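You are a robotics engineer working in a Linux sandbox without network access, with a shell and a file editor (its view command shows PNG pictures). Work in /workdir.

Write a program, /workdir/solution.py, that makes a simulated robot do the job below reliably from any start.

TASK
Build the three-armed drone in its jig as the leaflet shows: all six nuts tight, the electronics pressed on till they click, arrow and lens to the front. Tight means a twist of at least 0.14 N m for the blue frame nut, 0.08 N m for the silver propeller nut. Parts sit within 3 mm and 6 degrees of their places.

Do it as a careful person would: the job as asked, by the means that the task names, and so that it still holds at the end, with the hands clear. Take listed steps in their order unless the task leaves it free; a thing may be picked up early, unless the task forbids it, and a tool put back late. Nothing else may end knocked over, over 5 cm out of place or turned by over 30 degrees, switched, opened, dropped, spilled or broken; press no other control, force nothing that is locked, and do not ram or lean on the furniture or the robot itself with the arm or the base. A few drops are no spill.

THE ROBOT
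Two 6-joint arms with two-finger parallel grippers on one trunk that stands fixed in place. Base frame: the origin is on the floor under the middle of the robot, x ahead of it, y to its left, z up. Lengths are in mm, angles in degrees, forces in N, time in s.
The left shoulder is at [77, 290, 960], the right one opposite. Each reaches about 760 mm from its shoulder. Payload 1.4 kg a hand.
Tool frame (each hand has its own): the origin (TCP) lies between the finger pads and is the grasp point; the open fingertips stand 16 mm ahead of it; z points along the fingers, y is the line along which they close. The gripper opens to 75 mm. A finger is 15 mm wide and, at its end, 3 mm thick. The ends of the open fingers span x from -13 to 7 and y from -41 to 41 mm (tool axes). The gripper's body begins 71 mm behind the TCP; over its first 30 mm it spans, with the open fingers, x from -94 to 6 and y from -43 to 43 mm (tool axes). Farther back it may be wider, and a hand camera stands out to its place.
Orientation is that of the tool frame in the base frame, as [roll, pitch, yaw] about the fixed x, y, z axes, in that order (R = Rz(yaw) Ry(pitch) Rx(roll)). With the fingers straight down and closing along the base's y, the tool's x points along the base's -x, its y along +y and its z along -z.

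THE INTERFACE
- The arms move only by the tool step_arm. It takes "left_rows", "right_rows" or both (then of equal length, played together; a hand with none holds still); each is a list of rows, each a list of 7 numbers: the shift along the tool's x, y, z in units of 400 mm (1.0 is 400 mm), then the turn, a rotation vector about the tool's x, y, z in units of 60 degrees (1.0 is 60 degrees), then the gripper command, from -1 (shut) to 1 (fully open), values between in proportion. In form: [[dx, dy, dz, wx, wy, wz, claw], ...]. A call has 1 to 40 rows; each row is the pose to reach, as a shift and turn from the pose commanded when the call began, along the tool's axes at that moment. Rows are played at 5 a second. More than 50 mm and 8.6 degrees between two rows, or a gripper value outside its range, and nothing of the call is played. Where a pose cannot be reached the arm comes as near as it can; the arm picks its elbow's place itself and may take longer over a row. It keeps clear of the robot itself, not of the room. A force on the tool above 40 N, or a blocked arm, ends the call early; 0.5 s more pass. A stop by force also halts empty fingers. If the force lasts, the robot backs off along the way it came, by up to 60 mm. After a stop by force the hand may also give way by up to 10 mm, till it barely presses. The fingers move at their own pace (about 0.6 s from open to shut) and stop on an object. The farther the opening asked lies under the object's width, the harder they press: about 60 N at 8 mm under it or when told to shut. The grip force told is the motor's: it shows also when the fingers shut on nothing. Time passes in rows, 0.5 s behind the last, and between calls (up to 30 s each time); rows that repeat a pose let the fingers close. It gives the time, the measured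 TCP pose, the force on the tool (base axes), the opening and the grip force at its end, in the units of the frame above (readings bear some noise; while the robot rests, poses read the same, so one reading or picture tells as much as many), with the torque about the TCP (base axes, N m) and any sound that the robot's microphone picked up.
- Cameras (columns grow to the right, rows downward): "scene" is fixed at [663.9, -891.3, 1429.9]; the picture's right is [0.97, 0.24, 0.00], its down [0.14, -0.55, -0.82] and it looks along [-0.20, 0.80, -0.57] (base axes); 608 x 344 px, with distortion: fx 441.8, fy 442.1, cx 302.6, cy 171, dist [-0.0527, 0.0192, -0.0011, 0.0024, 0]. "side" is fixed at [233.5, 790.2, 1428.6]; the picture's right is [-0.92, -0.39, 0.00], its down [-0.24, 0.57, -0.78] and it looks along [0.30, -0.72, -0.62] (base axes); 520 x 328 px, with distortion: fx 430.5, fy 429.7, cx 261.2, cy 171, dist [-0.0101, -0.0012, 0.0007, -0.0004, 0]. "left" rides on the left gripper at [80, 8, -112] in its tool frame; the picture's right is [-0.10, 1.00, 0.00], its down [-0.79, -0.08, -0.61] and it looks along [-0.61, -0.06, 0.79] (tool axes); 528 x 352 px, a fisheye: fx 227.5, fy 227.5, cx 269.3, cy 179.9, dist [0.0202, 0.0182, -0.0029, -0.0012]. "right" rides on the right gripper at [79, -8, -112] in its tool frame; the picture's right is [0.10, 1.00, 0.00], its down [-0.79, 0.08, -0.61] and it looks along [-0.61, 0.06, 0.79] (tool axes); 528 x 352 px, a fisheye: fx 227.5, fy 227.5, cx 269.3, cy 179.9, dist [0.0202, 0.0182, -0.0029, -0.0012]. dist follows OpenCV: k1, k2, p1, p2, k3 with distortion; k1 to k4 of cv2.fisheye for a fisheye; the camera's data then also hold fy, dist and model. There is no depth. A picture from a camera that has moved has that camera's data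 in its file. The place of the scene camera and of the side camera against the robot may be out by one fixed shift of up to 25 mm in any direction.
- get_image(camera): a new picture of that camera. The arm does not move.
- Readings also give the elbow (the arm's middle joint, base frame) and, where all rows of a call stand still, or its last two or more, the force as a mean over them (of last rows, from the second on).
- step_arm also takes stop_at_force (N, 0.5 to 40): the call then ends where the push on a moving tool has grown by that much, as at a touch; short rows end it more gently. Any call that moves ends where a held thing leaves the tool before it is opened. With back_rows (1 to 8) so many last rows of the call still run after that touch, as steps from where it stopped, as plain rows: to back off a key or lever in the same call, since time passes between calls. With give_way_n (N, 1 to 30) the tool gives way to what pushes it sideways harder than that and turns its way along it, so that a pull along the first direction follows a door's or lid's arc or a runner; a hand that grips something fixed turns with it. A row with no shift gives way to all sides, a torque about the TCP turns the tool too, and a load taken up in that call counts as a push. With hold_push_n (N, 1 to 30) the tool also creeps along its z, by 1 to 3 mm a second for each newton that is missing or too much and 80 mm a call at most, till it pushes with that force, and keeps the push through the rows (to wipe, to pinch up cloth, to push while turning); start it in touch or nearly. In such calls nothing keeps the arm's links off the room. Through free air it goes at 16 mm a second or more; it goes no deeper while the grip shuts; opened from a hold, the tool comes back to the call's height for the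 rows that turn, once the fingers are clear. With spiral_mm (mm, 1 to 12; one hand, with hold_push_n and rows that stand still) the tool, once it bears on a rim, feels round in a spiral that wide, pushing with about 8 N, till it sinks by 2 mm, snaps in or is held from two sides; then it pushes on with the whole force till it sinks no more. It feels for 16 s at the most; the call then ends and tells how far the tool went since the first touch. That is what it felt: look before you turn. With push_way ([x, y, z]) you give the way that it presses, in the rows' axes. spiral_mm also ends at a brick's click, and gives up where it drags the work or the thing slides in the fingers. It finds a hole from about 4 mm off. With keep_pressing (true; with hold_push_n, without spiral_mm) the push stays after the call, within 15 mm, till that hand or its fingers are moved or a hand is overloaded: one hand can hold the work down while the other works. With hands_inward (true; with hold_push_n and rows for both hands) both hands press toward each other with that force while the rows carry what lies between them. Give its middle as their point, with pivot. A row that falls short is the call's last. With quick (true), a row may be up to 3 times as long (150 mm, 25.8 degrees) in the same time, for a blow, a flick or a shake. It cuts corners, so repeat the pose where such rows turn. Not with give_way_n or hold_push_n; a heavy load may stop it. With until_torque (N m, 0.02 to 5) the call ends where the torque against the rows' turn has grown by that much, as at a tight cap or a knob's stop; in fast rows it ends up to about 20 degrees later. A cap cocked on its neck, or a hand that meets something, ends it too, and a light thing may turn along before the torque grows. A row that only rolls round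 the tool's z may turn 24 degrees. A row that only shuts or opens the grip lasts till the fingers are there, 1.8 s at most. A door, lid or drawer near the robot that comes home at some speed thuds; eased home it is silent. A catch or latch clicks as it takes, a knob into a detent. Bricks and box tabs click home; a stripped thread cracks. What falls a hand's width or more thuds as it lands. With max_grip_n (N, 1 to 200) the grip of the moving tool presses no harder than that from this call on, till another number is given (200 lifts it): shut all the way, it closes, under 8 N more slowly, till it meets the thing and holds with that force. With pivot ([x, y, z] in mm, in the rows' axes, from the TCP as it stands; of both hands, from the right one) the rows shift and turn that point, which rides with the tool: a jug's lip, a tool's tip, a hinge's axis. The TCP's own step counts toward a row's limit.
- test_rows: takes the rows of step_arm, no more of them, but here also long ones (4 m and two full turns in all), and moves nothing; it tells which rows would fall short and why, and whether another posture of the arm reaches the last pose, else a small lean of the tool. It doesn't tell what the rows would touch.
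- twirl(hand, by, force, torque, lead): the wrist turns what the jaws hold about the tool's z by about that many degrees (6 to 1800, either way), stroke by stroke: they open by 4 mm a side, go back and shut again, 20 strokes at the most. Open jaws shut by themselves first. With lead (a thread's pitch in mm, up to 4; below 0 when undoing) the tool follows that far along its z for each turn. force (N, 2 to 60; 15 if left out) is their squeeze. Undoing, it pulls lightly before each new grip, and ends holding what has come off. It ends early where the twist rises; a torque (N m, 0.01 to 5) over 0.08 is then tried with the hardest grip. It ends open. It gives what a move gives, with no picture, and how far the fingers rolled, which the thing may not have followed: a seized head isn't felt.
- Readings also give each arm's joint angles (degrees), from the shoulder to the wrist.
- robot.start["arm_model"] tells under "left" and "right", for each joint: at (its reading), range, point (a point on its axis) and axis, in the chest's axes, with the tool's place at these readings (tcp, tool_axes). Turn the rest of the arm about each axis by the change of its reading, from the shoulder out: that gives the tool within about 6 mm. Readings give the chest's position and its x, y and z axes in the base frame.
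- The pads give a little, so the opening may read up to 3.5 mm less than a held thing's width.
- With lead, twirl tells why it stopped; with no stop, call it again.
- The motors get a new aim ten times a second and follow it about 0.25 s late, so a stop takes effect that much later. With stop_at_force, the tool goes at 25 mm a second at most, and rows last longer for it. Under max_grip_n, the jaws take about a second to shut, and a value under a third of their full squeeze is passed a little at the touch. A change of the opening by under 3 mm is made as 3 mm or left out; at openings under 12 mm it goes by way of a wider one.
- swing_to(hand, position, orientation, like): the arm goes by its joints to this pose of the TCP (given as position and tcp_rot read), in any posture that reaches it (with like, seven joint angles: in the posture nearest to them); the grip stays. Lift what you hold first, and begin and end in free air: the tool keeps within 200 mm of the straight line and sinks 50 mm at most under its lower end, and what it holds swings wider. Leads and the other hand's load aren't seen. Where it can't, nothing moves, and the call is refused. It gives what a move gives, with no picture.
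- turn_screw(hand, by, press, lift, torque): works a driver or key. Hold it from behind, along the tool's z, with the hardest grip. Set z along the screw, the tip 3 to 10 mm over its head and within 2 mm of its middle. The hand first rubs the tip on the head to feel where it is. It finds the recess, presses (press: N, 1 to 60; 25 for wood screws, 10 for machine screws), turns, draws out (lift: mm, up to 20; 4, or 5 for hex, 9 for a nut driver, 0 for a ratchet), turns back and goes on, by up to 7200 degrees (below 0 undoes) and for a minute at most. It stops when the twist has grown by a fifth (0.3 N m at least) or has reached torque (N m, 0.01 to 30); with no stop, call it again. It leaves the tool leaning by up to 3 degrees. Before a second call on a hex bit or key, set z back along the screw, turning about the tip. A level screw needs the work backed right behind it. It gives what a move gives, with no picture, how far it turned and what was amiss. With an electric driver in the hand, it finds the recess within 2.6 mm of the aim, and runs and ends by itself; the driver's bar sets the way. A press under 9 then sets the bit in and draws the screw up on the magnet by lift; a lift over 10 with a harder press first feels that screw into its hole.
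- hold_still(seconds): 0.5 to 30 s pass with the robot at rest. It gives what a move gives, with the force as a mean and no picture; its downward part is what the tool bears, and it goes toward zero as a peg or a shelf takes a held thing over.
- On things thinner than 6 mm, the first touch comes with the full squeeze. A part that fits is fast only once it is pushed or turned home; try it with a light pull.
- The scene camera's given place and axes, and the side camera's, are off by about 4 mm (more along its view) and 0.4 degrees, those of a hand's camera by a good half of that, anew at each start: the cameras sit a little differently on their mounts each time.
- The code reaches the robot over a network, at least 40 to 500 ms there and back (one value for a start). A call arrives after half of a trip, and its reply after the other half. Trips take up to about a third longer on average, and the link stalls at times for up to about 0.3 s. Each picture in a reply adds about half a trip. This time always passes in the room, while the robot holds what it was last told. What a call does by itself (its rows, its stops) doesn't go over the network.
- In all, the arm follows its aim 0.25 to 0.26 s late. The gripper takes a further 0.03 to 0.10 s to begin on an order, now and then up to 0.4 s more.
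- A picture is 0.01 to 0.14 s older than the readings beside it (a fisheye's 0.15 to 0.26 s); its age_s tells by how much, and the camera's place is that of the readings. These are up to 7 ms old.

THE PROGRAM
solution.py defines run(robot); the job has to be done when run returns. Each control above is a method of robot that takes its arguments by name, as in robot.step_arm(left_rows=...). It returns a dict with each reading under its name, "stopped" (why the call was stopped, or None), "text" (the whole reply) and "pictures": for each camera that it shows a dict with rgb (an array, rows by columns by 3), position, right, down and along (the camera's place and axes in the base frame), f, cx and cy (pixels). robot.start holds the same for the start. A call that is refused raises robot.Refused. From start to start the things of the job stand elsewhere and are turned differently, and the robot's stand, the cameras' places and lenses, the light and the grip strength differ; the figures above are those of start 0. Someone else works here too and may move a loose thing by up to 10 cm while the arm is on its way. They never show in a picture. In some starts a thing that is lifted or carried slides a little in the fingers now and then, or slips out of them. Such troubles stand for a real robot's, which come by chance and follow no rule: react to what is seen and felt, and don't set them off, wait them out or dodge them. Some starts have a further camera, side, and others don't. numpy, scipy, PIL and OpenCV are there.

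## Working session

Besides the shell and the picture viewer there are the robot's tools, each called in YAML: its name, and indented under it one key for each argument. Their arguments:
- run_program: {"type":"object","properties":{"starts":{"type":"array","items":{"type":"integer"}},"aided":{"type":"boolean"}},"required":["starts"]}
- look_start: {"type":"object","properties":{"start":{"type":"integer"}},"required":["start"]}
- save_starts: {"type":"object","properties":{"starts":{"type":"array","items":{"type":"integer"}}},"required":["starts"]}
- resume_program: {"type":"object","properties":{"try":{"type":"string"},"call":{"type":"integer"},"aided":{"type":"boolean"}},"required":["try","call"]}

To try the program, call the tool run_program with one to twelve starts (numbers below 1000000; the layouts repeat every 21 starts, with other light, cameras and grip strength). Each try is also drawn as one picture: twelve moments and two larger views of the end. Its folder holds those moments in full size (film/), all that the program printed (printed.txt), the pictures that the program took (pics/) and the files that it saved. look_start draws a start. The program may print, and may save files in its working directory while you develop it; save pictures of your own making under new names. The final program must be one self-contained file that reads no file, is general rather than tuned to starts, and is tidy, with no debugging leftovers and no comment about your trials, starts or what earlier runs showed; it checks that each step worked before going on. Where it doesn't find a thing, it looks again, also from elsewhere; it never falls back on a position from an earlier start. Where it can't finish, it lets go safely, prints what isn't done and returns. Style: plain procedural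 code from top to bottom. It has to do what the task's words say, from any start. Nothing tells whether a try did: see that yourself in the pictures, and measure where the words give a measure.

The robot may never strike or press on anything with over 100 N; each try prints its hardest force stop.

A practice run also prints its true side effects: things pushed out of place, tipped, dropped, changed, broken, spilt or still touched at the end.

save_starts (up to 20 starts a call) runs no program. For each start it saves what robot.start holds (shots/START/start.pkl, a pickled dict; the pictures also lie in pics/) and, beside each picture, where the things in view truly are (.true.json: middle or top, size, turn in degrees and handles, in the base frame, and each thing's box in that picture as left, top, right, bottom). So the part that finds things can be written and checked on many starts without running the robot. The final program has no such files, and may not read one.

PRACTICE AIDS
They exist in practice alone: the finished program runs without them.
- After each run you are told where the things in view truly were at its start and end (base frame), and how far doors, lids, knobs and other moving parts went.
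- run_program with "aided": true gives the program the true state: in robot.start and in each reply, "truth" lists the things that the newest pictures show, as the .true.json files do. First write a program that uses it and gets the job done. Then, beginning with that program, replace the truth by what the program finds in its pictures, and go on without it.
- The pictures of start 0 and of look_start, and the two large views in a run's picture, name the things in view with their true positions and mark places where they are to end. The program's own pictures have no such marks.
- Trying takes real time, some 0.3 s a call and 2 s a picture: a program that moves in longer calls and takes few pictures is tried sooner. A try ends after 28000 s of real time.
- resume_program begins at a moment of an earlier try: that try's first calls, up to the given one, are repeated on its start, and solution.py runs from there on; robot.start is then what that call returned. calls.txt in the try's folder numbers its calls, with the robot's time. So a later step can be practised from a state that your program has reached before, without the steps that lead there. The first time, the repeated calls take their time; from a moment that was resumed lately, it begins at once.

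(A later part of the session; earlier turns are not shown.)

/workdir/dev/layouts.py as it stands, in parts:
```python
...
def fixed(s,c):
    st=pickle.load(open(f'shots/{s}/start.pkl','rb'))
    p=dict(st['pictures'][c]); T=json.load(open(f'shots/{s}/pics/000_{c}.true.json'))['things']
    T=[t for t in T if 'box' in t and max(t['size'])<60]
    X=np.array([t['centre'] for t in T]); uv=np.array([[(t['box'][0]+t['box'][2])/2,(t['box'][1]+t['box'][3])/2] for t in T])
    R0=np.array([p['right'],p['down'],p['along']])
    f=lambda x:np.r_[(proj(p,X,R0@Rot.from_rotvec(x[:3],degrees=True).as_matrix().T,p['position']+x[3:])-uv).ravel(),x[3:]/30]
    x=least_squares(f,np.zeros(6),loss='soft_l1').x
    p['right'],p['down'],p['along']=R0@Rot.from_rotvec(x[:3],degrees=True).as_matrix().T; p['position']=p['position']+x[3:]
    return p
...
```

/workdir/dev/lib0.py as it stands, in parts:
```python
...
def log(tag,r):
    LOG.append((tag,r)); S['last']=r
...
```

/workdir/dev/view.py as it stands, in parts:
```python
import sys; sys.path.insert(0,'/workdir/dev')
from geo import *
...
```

View /tmp/a.png

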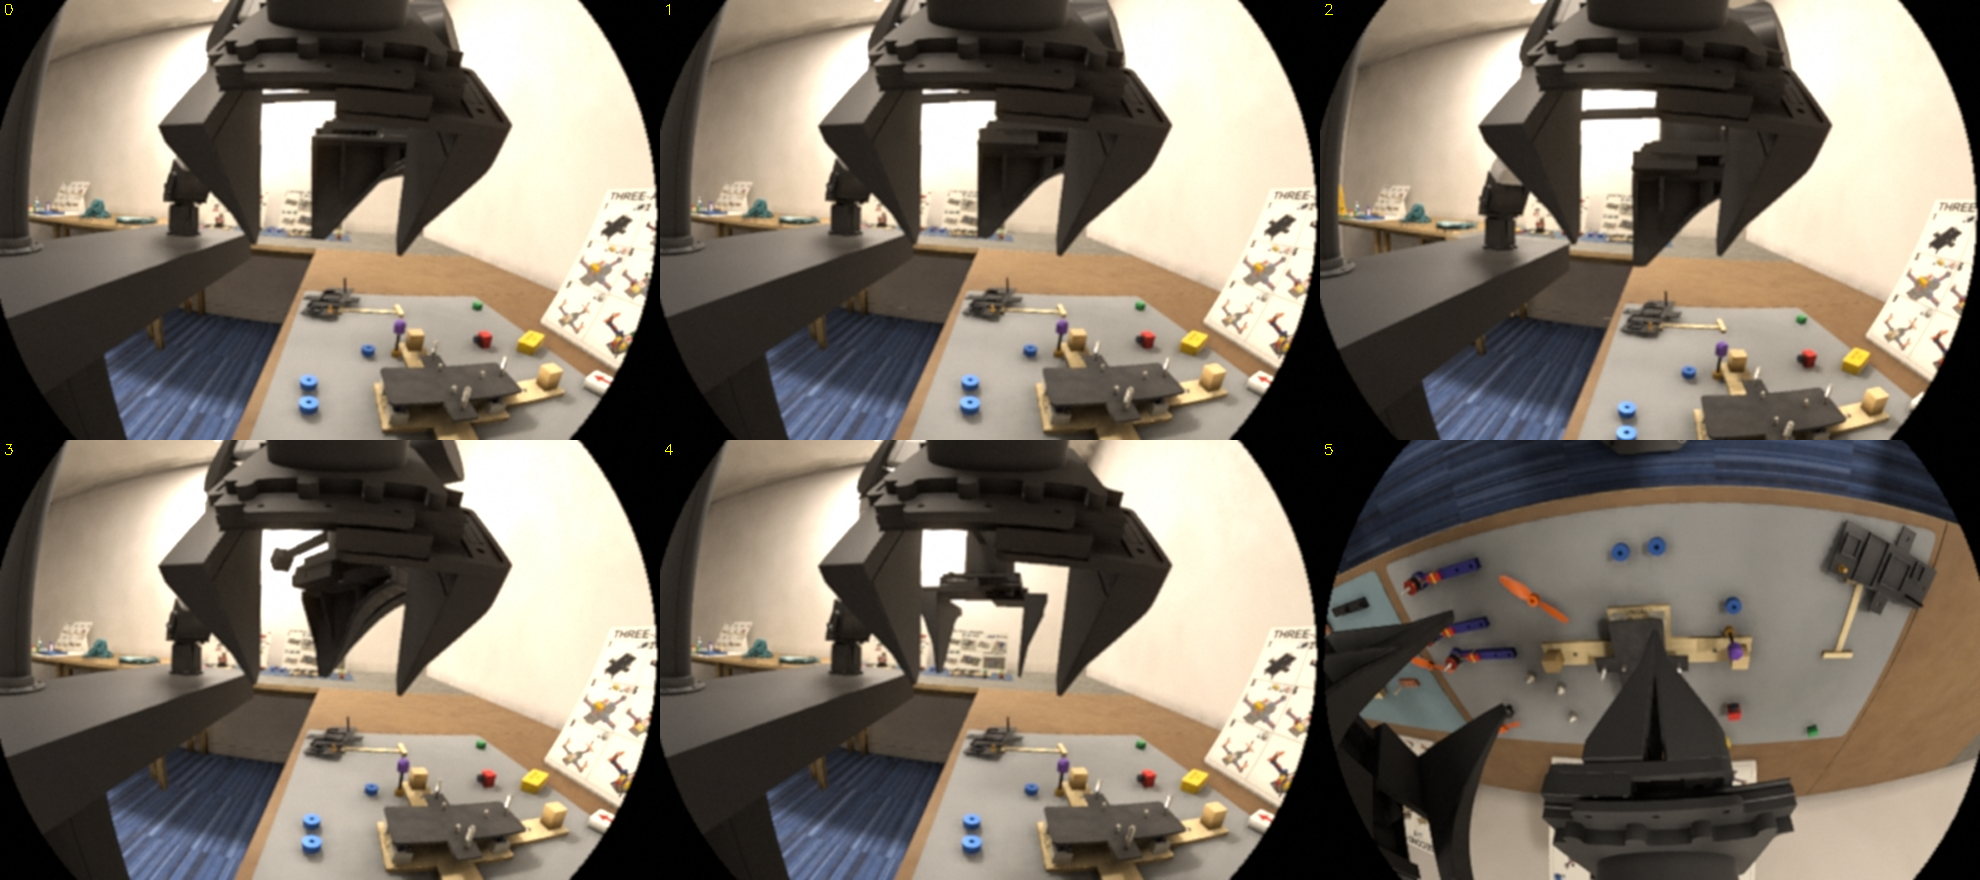

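View /tmp/b.png

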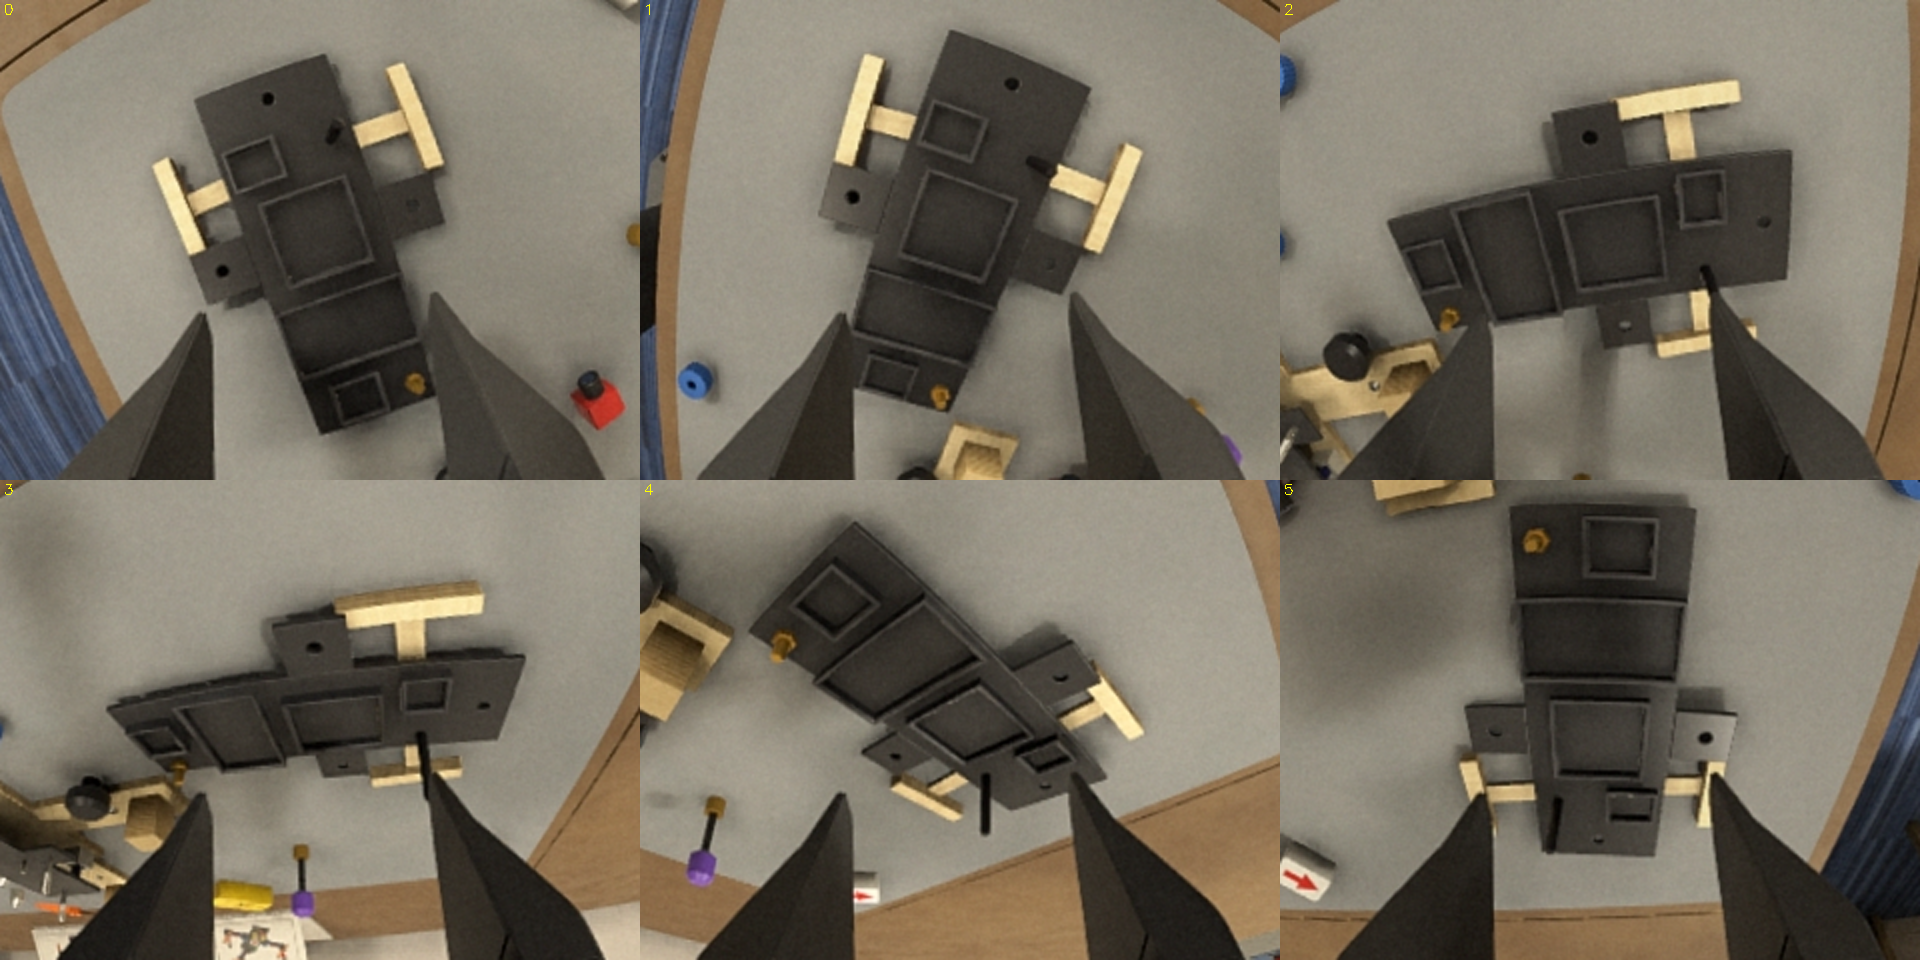

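```bash
mkdir -p /workdir/src; cd /workdir; cat > src/a_base.py <<'EOF'
import cv2
import numpy as np
from scipy.spatial.transform import Rotation

# ---------------------------------------------------------------- poses (4 x 4 matrices; mm and degrees)

UP = np.array([0.0, 0.0, 1.0])


def pose(place=(0, 0, 0), turn=(0, 0, 0)):
    """A pose from a place and a rotation vector."""
    out = np.eye(4)
    out[:3, :3] = cv2.Rodrigues(np.radians(np.array(turn, float)))[0]
    out[:3, 3] = place
    return out


def inverse(a):
    out = np.eye(4)
    out[:3, :3] = a[:3, :3].T
    out[:3, 3] = -a[:3, :3].T @ a[:3, 3]
    return out


def carry(a, points):
    return np.asarray(points, float) @ a[:3, :3].T + a[:3, 3]


def turn_of(a):
    return Rotation.from_matrix(a[:3, :3]).as_rotvec(degrees=True)


def heading(a):
    return np.degrees(np.arctan2(a[1, 0] - a[0, 1], a[0, 0] + a[1, 1]))


def lean(a):
    return np.degrees(np.arccos(np.clip(a[2, 2], -1, 1)))


def about(point, shift=(0, 0, 0), turn=(0, 0, 0)):
    """The motion that turns about a point and then shifts."""
    return pose(np.add(point, shift), turn) @ pose(-np.asarray(point, float))


def unit(v):
    return v / (np.linalg.norm(v, axis=-1, keepdims=True) + 1e-12)


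def wrap(angle, period=360.0):
    return (angle + period / 2) % period - period / 2

EOF
cat > src/b_solids.py <<'EOF'

# ---------------------------------------------------------------- shapes, made of convex solids

def rect(x0, x1, y0, y1):
    return np.array([[x0, y0], [x1, y0], [x1, y1], [x0, y1]], float)


def disc(radius, x=0.0, y=0.0, corners=16):
    a = np.arange(corners) * 2 * np.pi / corners
    radius *= 2 / (1 + np.cos(np.pi / corners)) if corners > 8 else 1
    return np.c_[x + radius * np.cos(a), y + radius * np.sin(a)]


def solid(outline, z0, z1, colour, top=None, at=None, trust=1.0):
    """A prism or frustum over a convex outline; trust is how much its edges count in a fit."""
    n = len(outline)
    top = outline if top is None else top
    v = np.r_[np.c_[outline, np.full(n, z0)], np.c_[top, np.full(n, z1)]]
    v = v if at is None else carry(at, v)
    i = np.arange(n)
    j = (i + 1) % n
    cap = np.cross(v[1] - v[0], v[2] - v[1])
    normals = unit(np.r_[np.cross(v[j + n] - v[i], v[i + n] - v[j]), [-cap, cap]])
    offsets = np.sum(normals * v[np.r_[i, 0, n]], 1)
    edges = np.r_[np.c_[i, j, i, np.full(n, n)], np.c_[i + n, j + n, i, np.full(n, n + 1)], np.c_[j, j + n, i, j]]
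    middle = (v.min(0) + v.max(0)) / 2
    return dict(v=v, normals=normals, offsets=offsets, edges=edges, colour=np.array(colour, float), trust=trust,
                middle=middle, radius=np.linalg.norm(v - middle, axis=1).max())


def rod(radius, z0, z1, colour, x=0.0, y=0.0, top=None, **more):
    corners = 20 if radius > 5 else 10
    return solid(disc(radius, x, y, corners), z0, z1, colour, None if top is None else disc(top, x, y, corners), **more)


def shape(solids):
    """Solids with their edges packed into arrays."""
    return dict(solids=solids,
                a=np.concatenate([s["v"][s["edges"][:, 0]] for s in solids]),
                b=np.concatenate([s["v"][s["edges"][:, 1]] for s in solids]),
                n1=np.concatenate([s["normals"][s["edges"][:, 2]] for s in solids]),
                n2=np.concatenate([s["normals"][s["edges"][:, 3]] for s in solids]),
                owner=np.concatenate([np.full(len(s["edges"]), k) for k, s in enumerate(solids)]),
                middle=np.array([s["middle"] for s in solids]), radius=np.array([s["radius"] for s in solids]),
                colour=np.array([s["colour"] for s in solids]), trust=np.array([s["trust"] for s in solids]))


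def cast(bodies, eye, rays):
    """What each ray meets first among (shape, pose) bodies: distance, body, solid, normal and colour."""
    far = np.full(len(rays), np.inf)
    body, part = np.full(len(rays), -1), np.full(len(rays), -1)
    normal, colour = np.tile(UP, (len(rays), 1)), np.tile(np.array(MAT, float), (len(rays), 1))
    for b, (form, at) in enumerate(bodies):
        o, d = carry(inverse(at), eye), rays @ at[:3, :3]
        to = form["middle"] - o
        square = np.sum(to * to, 1) - form["radius"] ** 2
        near = (to @ d.T > np.sqrt(np.maximum(square, 0))[:, None]) | (square < 0)[:, None]
        for k in np.flatnonzero(near.any(1)):
            s, i = form["solids"][k], np.flatnonzero(near[k])
            slope = d[i] @ s["normals"].T + 1e-12
            t = (s["offsets"] - s["normals"] @ o) / slope
            entry = np.where(slope < 0, t, -np.inf)
            face, t_in = entry.argmax(1), entry.max(1)
            hit = (t_in < np.where(slope > 0, t, np.inf).min(1)) & (t_in > 0) & (t_in < far[i])
            i = i[hit]
            far[i], body[i], part[i], colour[i] = t_in[hit], b, k, s["colour"]
            normal[i] = s["normals"][face[hit]] @ at[:3, :3].T
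    return far, body, part, normal, colour * (0.74 + 0.26 * normal[:, 2:])

EOF
cat > src/d_vision.py <<'EOF'

# ---------------------------------------------------------------- pictures, and fitting shapes to them

TINTS = np.array([[1 / 3, 1 / 3, 1 / 3], [0.9, -0.9, 0.0], [0.45, 0.45, -0.9]])


def make_view(picture):
    """A picture with its camera pose, balanced so that the mat is mid grey, as brightness and two tints."""
    at = np.eye(4)
    at[:3, :3] = Rotation.from_matrix(np.c_[picture["right"], picture["down"], picture["along"]]).as_matrix()
    at[:3, 3] = picture["position"]
    view = dict(at=at, f=np.array([picture["f"], picture.get("fy", picture["f"])]),
                c=np.array([picture["cx"], picture["cy"]]), k=np.array(picture.get("dist", np.zeros(5)), float),
                fisheye=picture.get("model") == "fisheye", hand=None, near=[])
    rgb = picture["rgb"].astype(np.float32)
    flat = rgb[::4, ::4].reshape(-1, 3)
    level = flat.mean(1)
    rays = unproject(view, np.mgrid[0:rgb.shape[0]:4, 0:rgb.shape[1]:4][::-1].reshape(2, -1).T)
    pale = flat[(level > 70) & (level < 235) & (np.ptp(flat, axis=1) < 0.25 * level) & (rays[:, 2] < -0.25)]
    grey = np.median(pale, 0) if len(pale) > 50 else np.array(MAT)
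    view["rgb"] = rgb * np.float32(MAT / grey)
    view["tints"] = cv2.GaussianBlur(view["rgb"] @ np.float32(TINTS.T), (0, 0), 0.5)
    return view


def project(view, points):
    p, k = carry(inverse(view["at"]), points), view["k"]
    if view["fisheye"]:
        r = np.hypot(p[..., 0], p[..., 1]) + 1e-9
        a = np.minimum(np.arctan2(r, p[..., 2]), 1.5)
        xy = p[..., :2] * (a * np.polyval(np.r_[k[3::-1], 1], a * a) / r)[..., None]
    else:
        x, y = np.moveaxis(np.clip(p[..., :2] / np.maximum(p[..., 2:], 1), -1.2, 1.2), -1, 0)
        r = x * x + y * y
        g = 1 + r * (k[0] + r * (k[1] + r * k[4]))
        xy = np.stack([x * g + 2 * k[2] * x * y + k[3] * (r + 2 * x * x),
                       y * g + 2 * k[3] * x * y + k[2] * (r + 2 * y * y)], -1)
    return xy * view["f"] + view["c"]


def unproject(view, pixels):
    xy, k = (np.reshape(pixels, (-1, 2)) - view["c"]) / view["f"], view["k"]
    if view["fisheye"]:
        r, a = np.linalg.norm(xy, axis=1) + 1e-9, np.linspace(0, 1.5, 600)
        a = np.interp(r, a * np.polyval(np.r_[k[3::-1], 1], a * a), a)
        rays = np.c_[xy * (np.sin(a) / r)[:, None], np.cos(a)]
    else:
        rays = unit(np.c_[cv2.undistortPoints(xy[:, None], np.eye(3), k)[:, 0], np.ones(len(xy))])
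    return rays @ view["at"][:3, :3].T


def in_picture(view, pixels, margin=4):
    high, wide = view["rgb"].shape[:2]
    inside = (pixels > margin).all(-1) & (pixels[..., 0] < wide - 1 - margin) & (pixels[..., 1] < high - 1 - margin)
    return inside & (np.linalg.norm(pixels - [wide / 2, high / 2], axis=-1) < (wide / 2 - 12 if view["fisheye"] else wide))


def sample(image, pixels):
    grid = np.float32(pixels).reshape(len(pixels), -1, 2)
    return cv2.remap(image, grid, None, cv2.INTER_LINEAR, borderMode=cv2.BORDER_REPLICATE).reshape(
        pixels.shape[:-1] + image.shape[2:])


def outline(view, form, at, others=(), spacing=2.0, most=900):
    """Points on the edges of a shape that the view should show, with the step in colour to expect across each."""
    eye = view["at"][:3, 3]
    to = carry(inverse(at), eye) - form["a"]
    f1, f2 = np.sum(form["n1"] * to, 1) > 0, np.sum(form["n2"] * to, 1) > 0
    crease = f1 & f2 & (np.sum(form["n1"] * form["n2"], 1) < 0.6)
    e = np.flatnonzero(((f1 != f2) | crease) & (form["trust"][form["owner"]] > 0))
    length = np.linalg.norm(form["b"][e] - form["a"][e], axis=1) / np.linalg.norm(to[e], axis=1) * view["f"][0]
    ends = np.cumsum(length)
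    marks = np.arange(0.3, ends[-1], max(spacing, ends[-1] / most))
    k = np.searchsorted(ends, marks)
    e, share = e[k], 1 - (ends[k] - marks) / length[k]
    local = form["a"][e] + share[:, None] * (form["b"][e] - form["a"][e])
    points, along = carry(at, local), unit(form["b"][e] - form["a"][e]) @ at[:3, :3].T
    pixels, far = project(view, points), np.linalg.norm(points - eye, axis=1)
    across = unit(np.cross(points - eye, along)) * (0.7 * far / view["f"][0])[:, None]
    tangent = unit(project(view, points + 0.1 * along) - pixels)
    normal = np.c_[-tangent[:, 1], tangent[:, 0]]
    normal *= np.sign(np.sum(normal * (project(view, points + across) - pixels), 1))[:, None]
    met = cast([(form, at), *view["near"], *others], eye, unit(np.r_[points - across, points + across] - eye))
    depth, body, part, facing, colour = [m.reshape((2, len(e)) + m.shape[1:]) for m in met]
    own = (body == 0) & (part == form["owner"][e])
    hidden = ~own & (depth < far - 2.5)
    plain = (np.abs(colour[0] - colour[1]).max(1) < 5) & (np.sum(facing[0] * facing[1], 1) > 0.8) & (body >= 0).all(0)
    keep = own.any(0) & ~hidden.any(0) & ~plain & in_picture(view, pixels)
    found = dict(edge=e, share=share, local=local, pixels=pixels, normal=normal, trust=form["trust"][form["owner"][e]],
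                 before=colour[0] @ TINTS.T, after=colour[1] @ TINTS.T, inside=(body == 0).T, open=(body < 0).any(0))
    return {name: values[keep] for name, values in found.items()}


def edge_strength(step, level, edges):
    """How well steps in colour (points x ... x 3) answer the expected ones."""
    form = (len(step),) + (1,) * (step.ndim - 2)
    want = (edges["after"] - edges["before"]).reshape(form + (3,))
    sure = np.clip((np.linalg.norm(want, axis=-1) - 15) / 35, 0, 0.9)
    agree = np.maximum(np.sum(step * unit(want), -1), 0)
    return (sure * agree + 0.7 * (1 - sure) * np.linalg.norm(step, axis=-1)) * 150 / (level + 50)


def find_edges(view, edges, reach):
    """For each outline point, how far along its normal the picture shows the edge, and how clearly."""
    t = np.arange(-reach - 1, reach + 1.01, 0.5)
    line = sample(view["tints"], edges["pixels"][:, None] + t[:, None] * edges["normal"][:, None])
    strength = edge_strength(line[:, 2:] - line[:, :-2], line[:, 1:-1, 0], edges)
    left, mid, right, t = strength[:, :-2], strength[:, 1:-1], strength[:, 2:], t[2:-2]
    peaks = np.where((mid >= left) & (mid > right), np.sqrt(mid) * np.exp(-0.5 * (t / (0.7 * reach)) ** 2), 0)
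    i, k = np.arange(len(peaks)), peaks.argmax(1)
    left, mid, right = left[i, k], mid[i, k], right[i, k]
    fine = np.clip(0.25 * (right - left) / (2 * mid - left - right + 1e-6), -0.3, 0.3)
    return t[k] + fine, np.where(peaks[i, k] > 0, np.clip((mid - 2.5) / 9, 0, 1), 0)


def edge_rates(view, points, normal, pivot):
    """How far edge points move along their normals for each mm of shift and degree of turn about the pivot."""
    base = project(view, points)
    rate = np.stack([np.sum((project(view, points + 0.05 * d) - base) * normal, 1) / 0.05 for d in np.eye(3)], 1)
    return np.c_[rate, np.radians(np.cross(points - pivot, rate))]


def fit(views, form, at, slack, others=(), reaches=(4, 2.5, 1.5), pivot=None, prior=None, axes=np.eye(3)):
    """The pose at which a shape's edges lie on those in the views, the share that do, and the pose's covariance.

    slack holds how far (three mm, three degrees, along axes, about the pivot) the pose may lie from the prior.
    """
    prior = at if prior is None else prior
    pivot = prior[:3, 3] if pivot is None else pivot
    frame = np.kron(np.eye(2), axes)
    stiff = frame @ np.diag(1 / np.square(np.maximum(slack, 1e-3))) @ frame.T
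    moved = at @ inverse(prior)
    x = np.r_[carry(moved, pivot) - pivot, turn_of(moved)]
    share, normal_matrix = 0.0, stiff
    for reach in reaches:
        rates, gaps, clear, trust = [], [], [], []
        for view in views:
            edges = outline(view, form, at, others)
            if len(edges["edge"]) > 3:
                gap, seen = find_edges(view, edges, reach)
                rates.append(edge_rates(view, carry(at, edges["local"]), edges["normal"], pivot + x[:3]))
                gaps.append(gap), clear.append(seen), trust.append(edges["trust"])
        if not rates:
            return at, 0.0, np.linalg.inv(stiff)
        rates, gaps, clear, trust = map(np.concatenate, (rates, gaps, clear, trust))
        step = np.zeros(6)
        for scale in np.geomspace(0.6 * reach, max(0.15 * reach, 0.35), 6):
            weight = clear * trust / (1 + ((gaps - rates @ step) / scale) ** 2) ** 2 / max(0.5, scale) ** 2
            normal_matrix = (rates.T * weight) @ rates + stiff
            step = np.linalg.solve(normal_matrix, (rates.T * weight) @ gaps - stiff @ x)
        x = x + step
        at = about(pivot, x[:3], x[3:]) @ prior
        share = np.sum(trust * np.minimum(2 * clear, 1) * (np.abs(gaps - rates @ step) < 0.9)) / np.sum(trust)
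    return at, share, np.linalg.inv(normal_matrix)


def slide(view, form, at, span, others=(), rolls=(0,)):
    """The shape's pose after the turn about the camera that best lays its outline on the picture."""
    eye, best = view["at"][:3, 3], (-1, at)
    edges = outline(view, form, at, others, most=450)
    if len(edges["edge"]) < 8:
        return at
    stride = 1.0 if span < 12 else 2.0
    soft = cv2.GaussianBlur(view["tints"], (0, 0), 0.6 * stride)
    points = carry(at, edges["local"])
    centre = points.mean(0)
    sight = unit(centre - eye)
    side = unit(np.cross(sight, view["at"][:3, 1]))
    basis = np.array([side, np.cross(sight, side)]) * np.degrees(1 / view["f"][0])
    flow = np.stack([project(view, carry(about(eye, turn=b), points)) - edges["pixels"] for b in basis], 1)
    line = np.arange(-span, span + 0.1, stride)
    grid = np.stack(np.meshgrid(line, line), -1).reshape(-1, 2)
    for roll in rolls:
        rolled = about(eye, turn=sight * roll)
        spots = project(view, carry(rolled, points))[:, None] + grid @ flow
        a, b = (sample(soft, spots + s * stride * edges["normal"][:, None]) for s in (-0.8, 0.8))
        score = edges["trust"] @ np.tanh(edge_strength(b - a, (a[..., 0] + b[..., 0]) / 2, edges) / 30)
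        score *= 1 - 0.12 * np.sum(grid ** 2, 1) / span ** 2
        if score.max() > best[0]:
            best = (score.max(), about(eye, turn=grid[score.argmax()] @ basis) @ rolled @ at)
    return best[1]

EOF
cat > dev/ld.py <<'EOF'
import glob,sys,pickle,json
sys.path.insert(0,'/workdir/dev')
for _f in sorted(glob.glob('/workdir/src/*.py')):
    exec(compile(open(_f).read(),_f,'exec'))
def sheet(ims,cols,path,scale=1):
    ims=[np.clip(i,0,255).astype(np.uint8) for i in ims]
    ims=[cv2.resize(i,None,fx=scale,fy=scale,interpolation=cv2.INTER_CUBIC) if scale!=1 else i for i in ims]
    H=max(i.shape[0] for i in ims);W=max(i.shape[1] for i in ims)
    rows=(len(ims)+cols-1)//cols
    out=np.zeros((rows*H,cols*W,3),np.uint8)
    for k,i in enumerate(ims):
        out[k//cols*H:k//cols*H+i.shape[0],k%cols*W:k%cols*W+i.shape[1]]=i
        cv2.putText(out,str(k),(k%cols*W+3,k//cols*H+14),0,0.5,(255,255,0),1)
    cv2.imwrite(path,out[:,:,::-1])
def overlay(view,bodies,centre=None,size=(200,150),z=3,others=(),gain=1.0):
    c=view['c'] if centre is None else project(view,np.array(centre,float))
    o=c-np.array(size)/2
    M=np.array([[z,0,-o[0]*z],[0,z,-o[1]*z]],float)
    im=np.clip(cv2.warpAffine(view['rgb']*gain,M,(int(size[0]*z),int(size[1]*z)),flags=cv2.INTER_CUBIC),0,255).astype(np.uint8).copy()
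    for k,(f,a) in enumerate(bodies):
        e=outline(view,f,a,list(others)+[b for j,b in enumerate(bodies) if j!=k],spacing=max(1.0,4/z),most=3000)
        for p in e['pixels']:
            q=(p-o)*z
            if 0<=q[0]<im.shape[1]-1 and 0<=q[1]<im.shape[0]-1: im[int(round(q[1])),int(round(q[0]))]=(0,255,0)
    return im
def orthov(view,at,w,h,res):
    u,v=np.meshgrid(np.arange(-w/2,w/2,res),np.arange(h/2,-h/2,-res))
    X=carry(at,np.stack([u,v,0*u],-1))
    return cv2.remap(view['rgb'],np.float32(project(view,X)),None,cv2.INTER_CUBIC)
EOF
cat > src/c_models.py <<'EOF'
MAT = (128, 128, 128)
EOF
cat > dev/pm.py <<'EOF'
# parametric models for measuring
WOOD,CARBON,STEEL,GREY=(205,178,125),(58,58,60),(160,160,160),(135,135,130)
BLUE,NAVY,RED,YELLOW,WHITE,GREEN,PURPLE,BRASS,BLACK,ORANGE=(35,95,180),(45,42,110),(195,40,35),(215,180,30),(215,215,215),(35,125,60),(120,70,180),(160,110,35),(25,25,27),(230,105,35)
def m_jig(p):
    s=[solid(rect(p['bx0'],p['bx1'],-p['by'],p['by']),0,p['bz'],WOOD),
       solid(rect(-p['aw'],p['aw'],-p['ay'],p['ay']),0,p['bz'],WOOD),
       solid(rect(p['bx1']-5,p['ax'],-p['aw'],p['aw']),0,p['bz'],WOOD)]
    for x,y in ((0,p['py']),(0,-p['py']),(p['px'],0)):
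        s.append(solid(rect(x-p['pw'],x+p['pw'],y-p['pw'],y+p['pw']),p['bz'],p['pz'],WOOD))
    for x in (p['kx0'],p['kx1']):
        for y in (-p['ky'],p['ky']): s.append(solid(rect(x-p['kw'],x+p['kw'],y-p['kw'],y+p['kw']),p['bz'],p['kz'],GREY,trust=0.5))
    x0,x1,y,c=p['lx0'],p['lx1'],p['ly'],2.5
    s.append(solid(np.array([[x0+c,-y],[x1-c,-y],[x1,c-y],[x1,y-c],[x1-c,y],[x0+c,y],[x0,y-c],[x0,c-y]]),p['lz0'],p['lz1'],CARBON))
    s.append(solid(rect(-p['ew'],p['ew'],-p['ey'],p['ey']),p['lz0'],p['lz1'],CARBON))
    for x,y in ((0,p['sy']),(0,-p['sy']),(p['sx'],0)): s.append(rod(p['sr'],p['lz1'],p['sz'],STEEL,x,y,trust=0.6))
    for x,y in ((0,p['iy']),(0,-p['iy']),(p['ix'],0)): s.append(rod(p['ir'],p['lz1'],p['iz'],STEEL,x,y,trust=0.4))
    return shape(s)
P={'jig':dict(bx0=-70,bx1=58,by=38,bz=5,aw=18,ay=136,ax=158,py=120,px=142,pw=10,pz=30,kx0=-50,kx1=45,ky=24,kw=8,kz=13,lx0=-62,lx1=77,ly=31,lz0=27,lz1=30,ew=13,ey=56,sy=44,sx=66,sr=2.5,sz=55,iy=18,ix=40,ir=2.5,iz=38)}
EOF
cat > /tmp/t1.py <<'EOF'
exec(open('/workdir/dev/ld.py').read()); exec(open('/workdir/dev/pm.py').read())
import time
L=pickle.load(open('runs/004_start0/log.pkl','rb'))
V=[make_view(list(r['pictures'].values())[0]) for t,r in L if t in('jig','jigf')]
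J=m_jig(P['jig']); at=pose([476,26,742]); ims=[]
for v in V:
    t0=time.time()
    a=slide(v,J,at,30,rolls=(-5,-2.5,0,2.5,5)); t1=time.time()
    a,sh,cov=fit([v],J,a,[10,10,10,4,4,4],reaches=(8,6,4,3,2),pivot=v['at'][:3,3],prior=at)
    print(round(sh,2),turn_of(a@inverse(at)).round(1),round(t1-t0,2),round(time.time()-t1,2))
    ims.append(overlay(v,[(J,a)],[490,26,760],(300,200),2))
sheet(ims[:9],3,'/tmp/a.png')
EOF
python3 /tmp/t1.py
```

```text
0.65 [-3.4  2.1  0.3] 0.16 0.03
0.52 [-2.8  2.9  1.5] 0.11 0.03
0.61 [-2.6  1.4  1.7] 0.12 0.02
0.63 [-3.   2.5  1. ] 0.11 0.03
0.68 [-3.6  2.1  0.7] 0.13 0.02
0.57 [-2.4  1.8  0.2] 0.12 0.03
0.66 [-3.7  2.1  0.2] 0.08 0.02
0.63 [-3.7  2.2  1.2] 0.11 0.03
0.71 [-3.6  2.2  0.9] 0.09 0.02
0.64 [-2.7  1.9 -0.1] 0.12 0.03
0.58 [-0.1  0.9  1.1] 0.12 0.03
0.65 [0.3 1.4 1.2] 0.13 0.03
0.64 [1.  0.4 0.9] 0.12 0.02
0.56 [-0.9  0.1  0.5] 0.13 0.03
0.62 [0.5 1.  1.1] 0.1 0.03
0.6 [-0.7  0.6  0.7] 0.13 0.03
```

View /tmp/a.png

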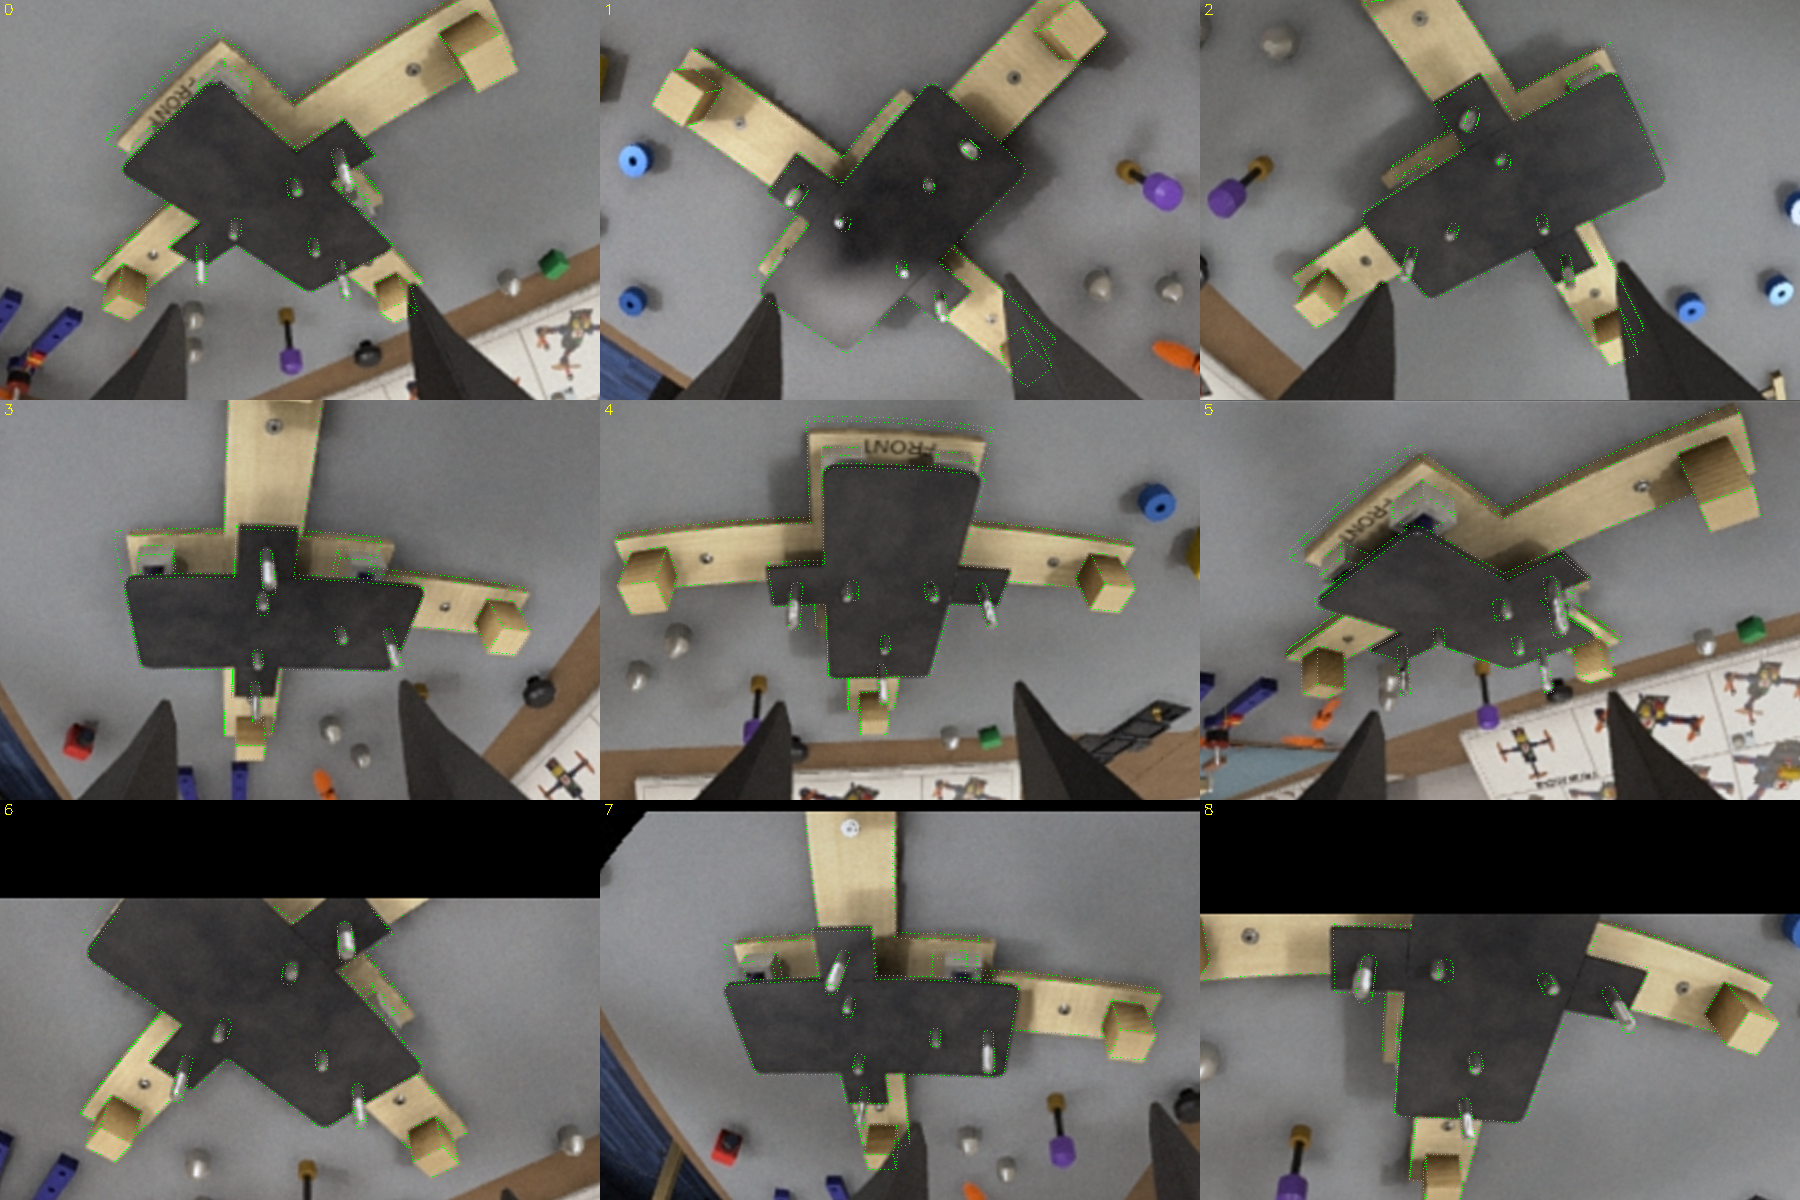

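```bash
cd /workdir; cat > /tmp/t2.py <<'EOF'
exec(open('/workdir/dev/ld.py').read())
def get(run,tag): return [make_view(list(r['pictures'].values())[0]) for t,r in pickle.load(open(f'runs/{run}/log.pkl','rb')) if t==tag]
ims=[]
def add(V,ks,c,size=(90,76)):
    for k in ks: ims.append(overlay(V[k],[],c,size,4.3)[::-1,::-1])
add(get('005_start6','gps'),(1,2,4,6,7),[354,-35,750])
V=get('005_start2','green'); add(V,(1,2,4,6,9),[340,66,750])
add(get('005_start3','ant'),(1,2,6),[453,157,770]);add(get('004_start0','cam'),(3,6),[348,-105,750])
add(get('004_start0','nut'),(2,6),[363,173,748]); add(get('004_start0','ant'),(0,),[548,-110,750]); add(get('004_start0','fc'),(1,3),[410,349,750])
sheet(ims,5,'/tmp/a.png')
ims=[]
add(get('005_start6','arm'),(0,4,6,2),[341,-222,755],(220,150)); 
ims=[cv2.resize(i,None,fx=0.69,fy=0.69,interpolation=cv2.INTER_AREA) for i in ims]
n=len(ims)
add(get('005_start6','prop'),(3,5),[525,-308,746],(152,104))
sheet(ims,3,'/tmp/b.png')
EOF
python3 /tmp/t2.py
```

```text
(no output)
```

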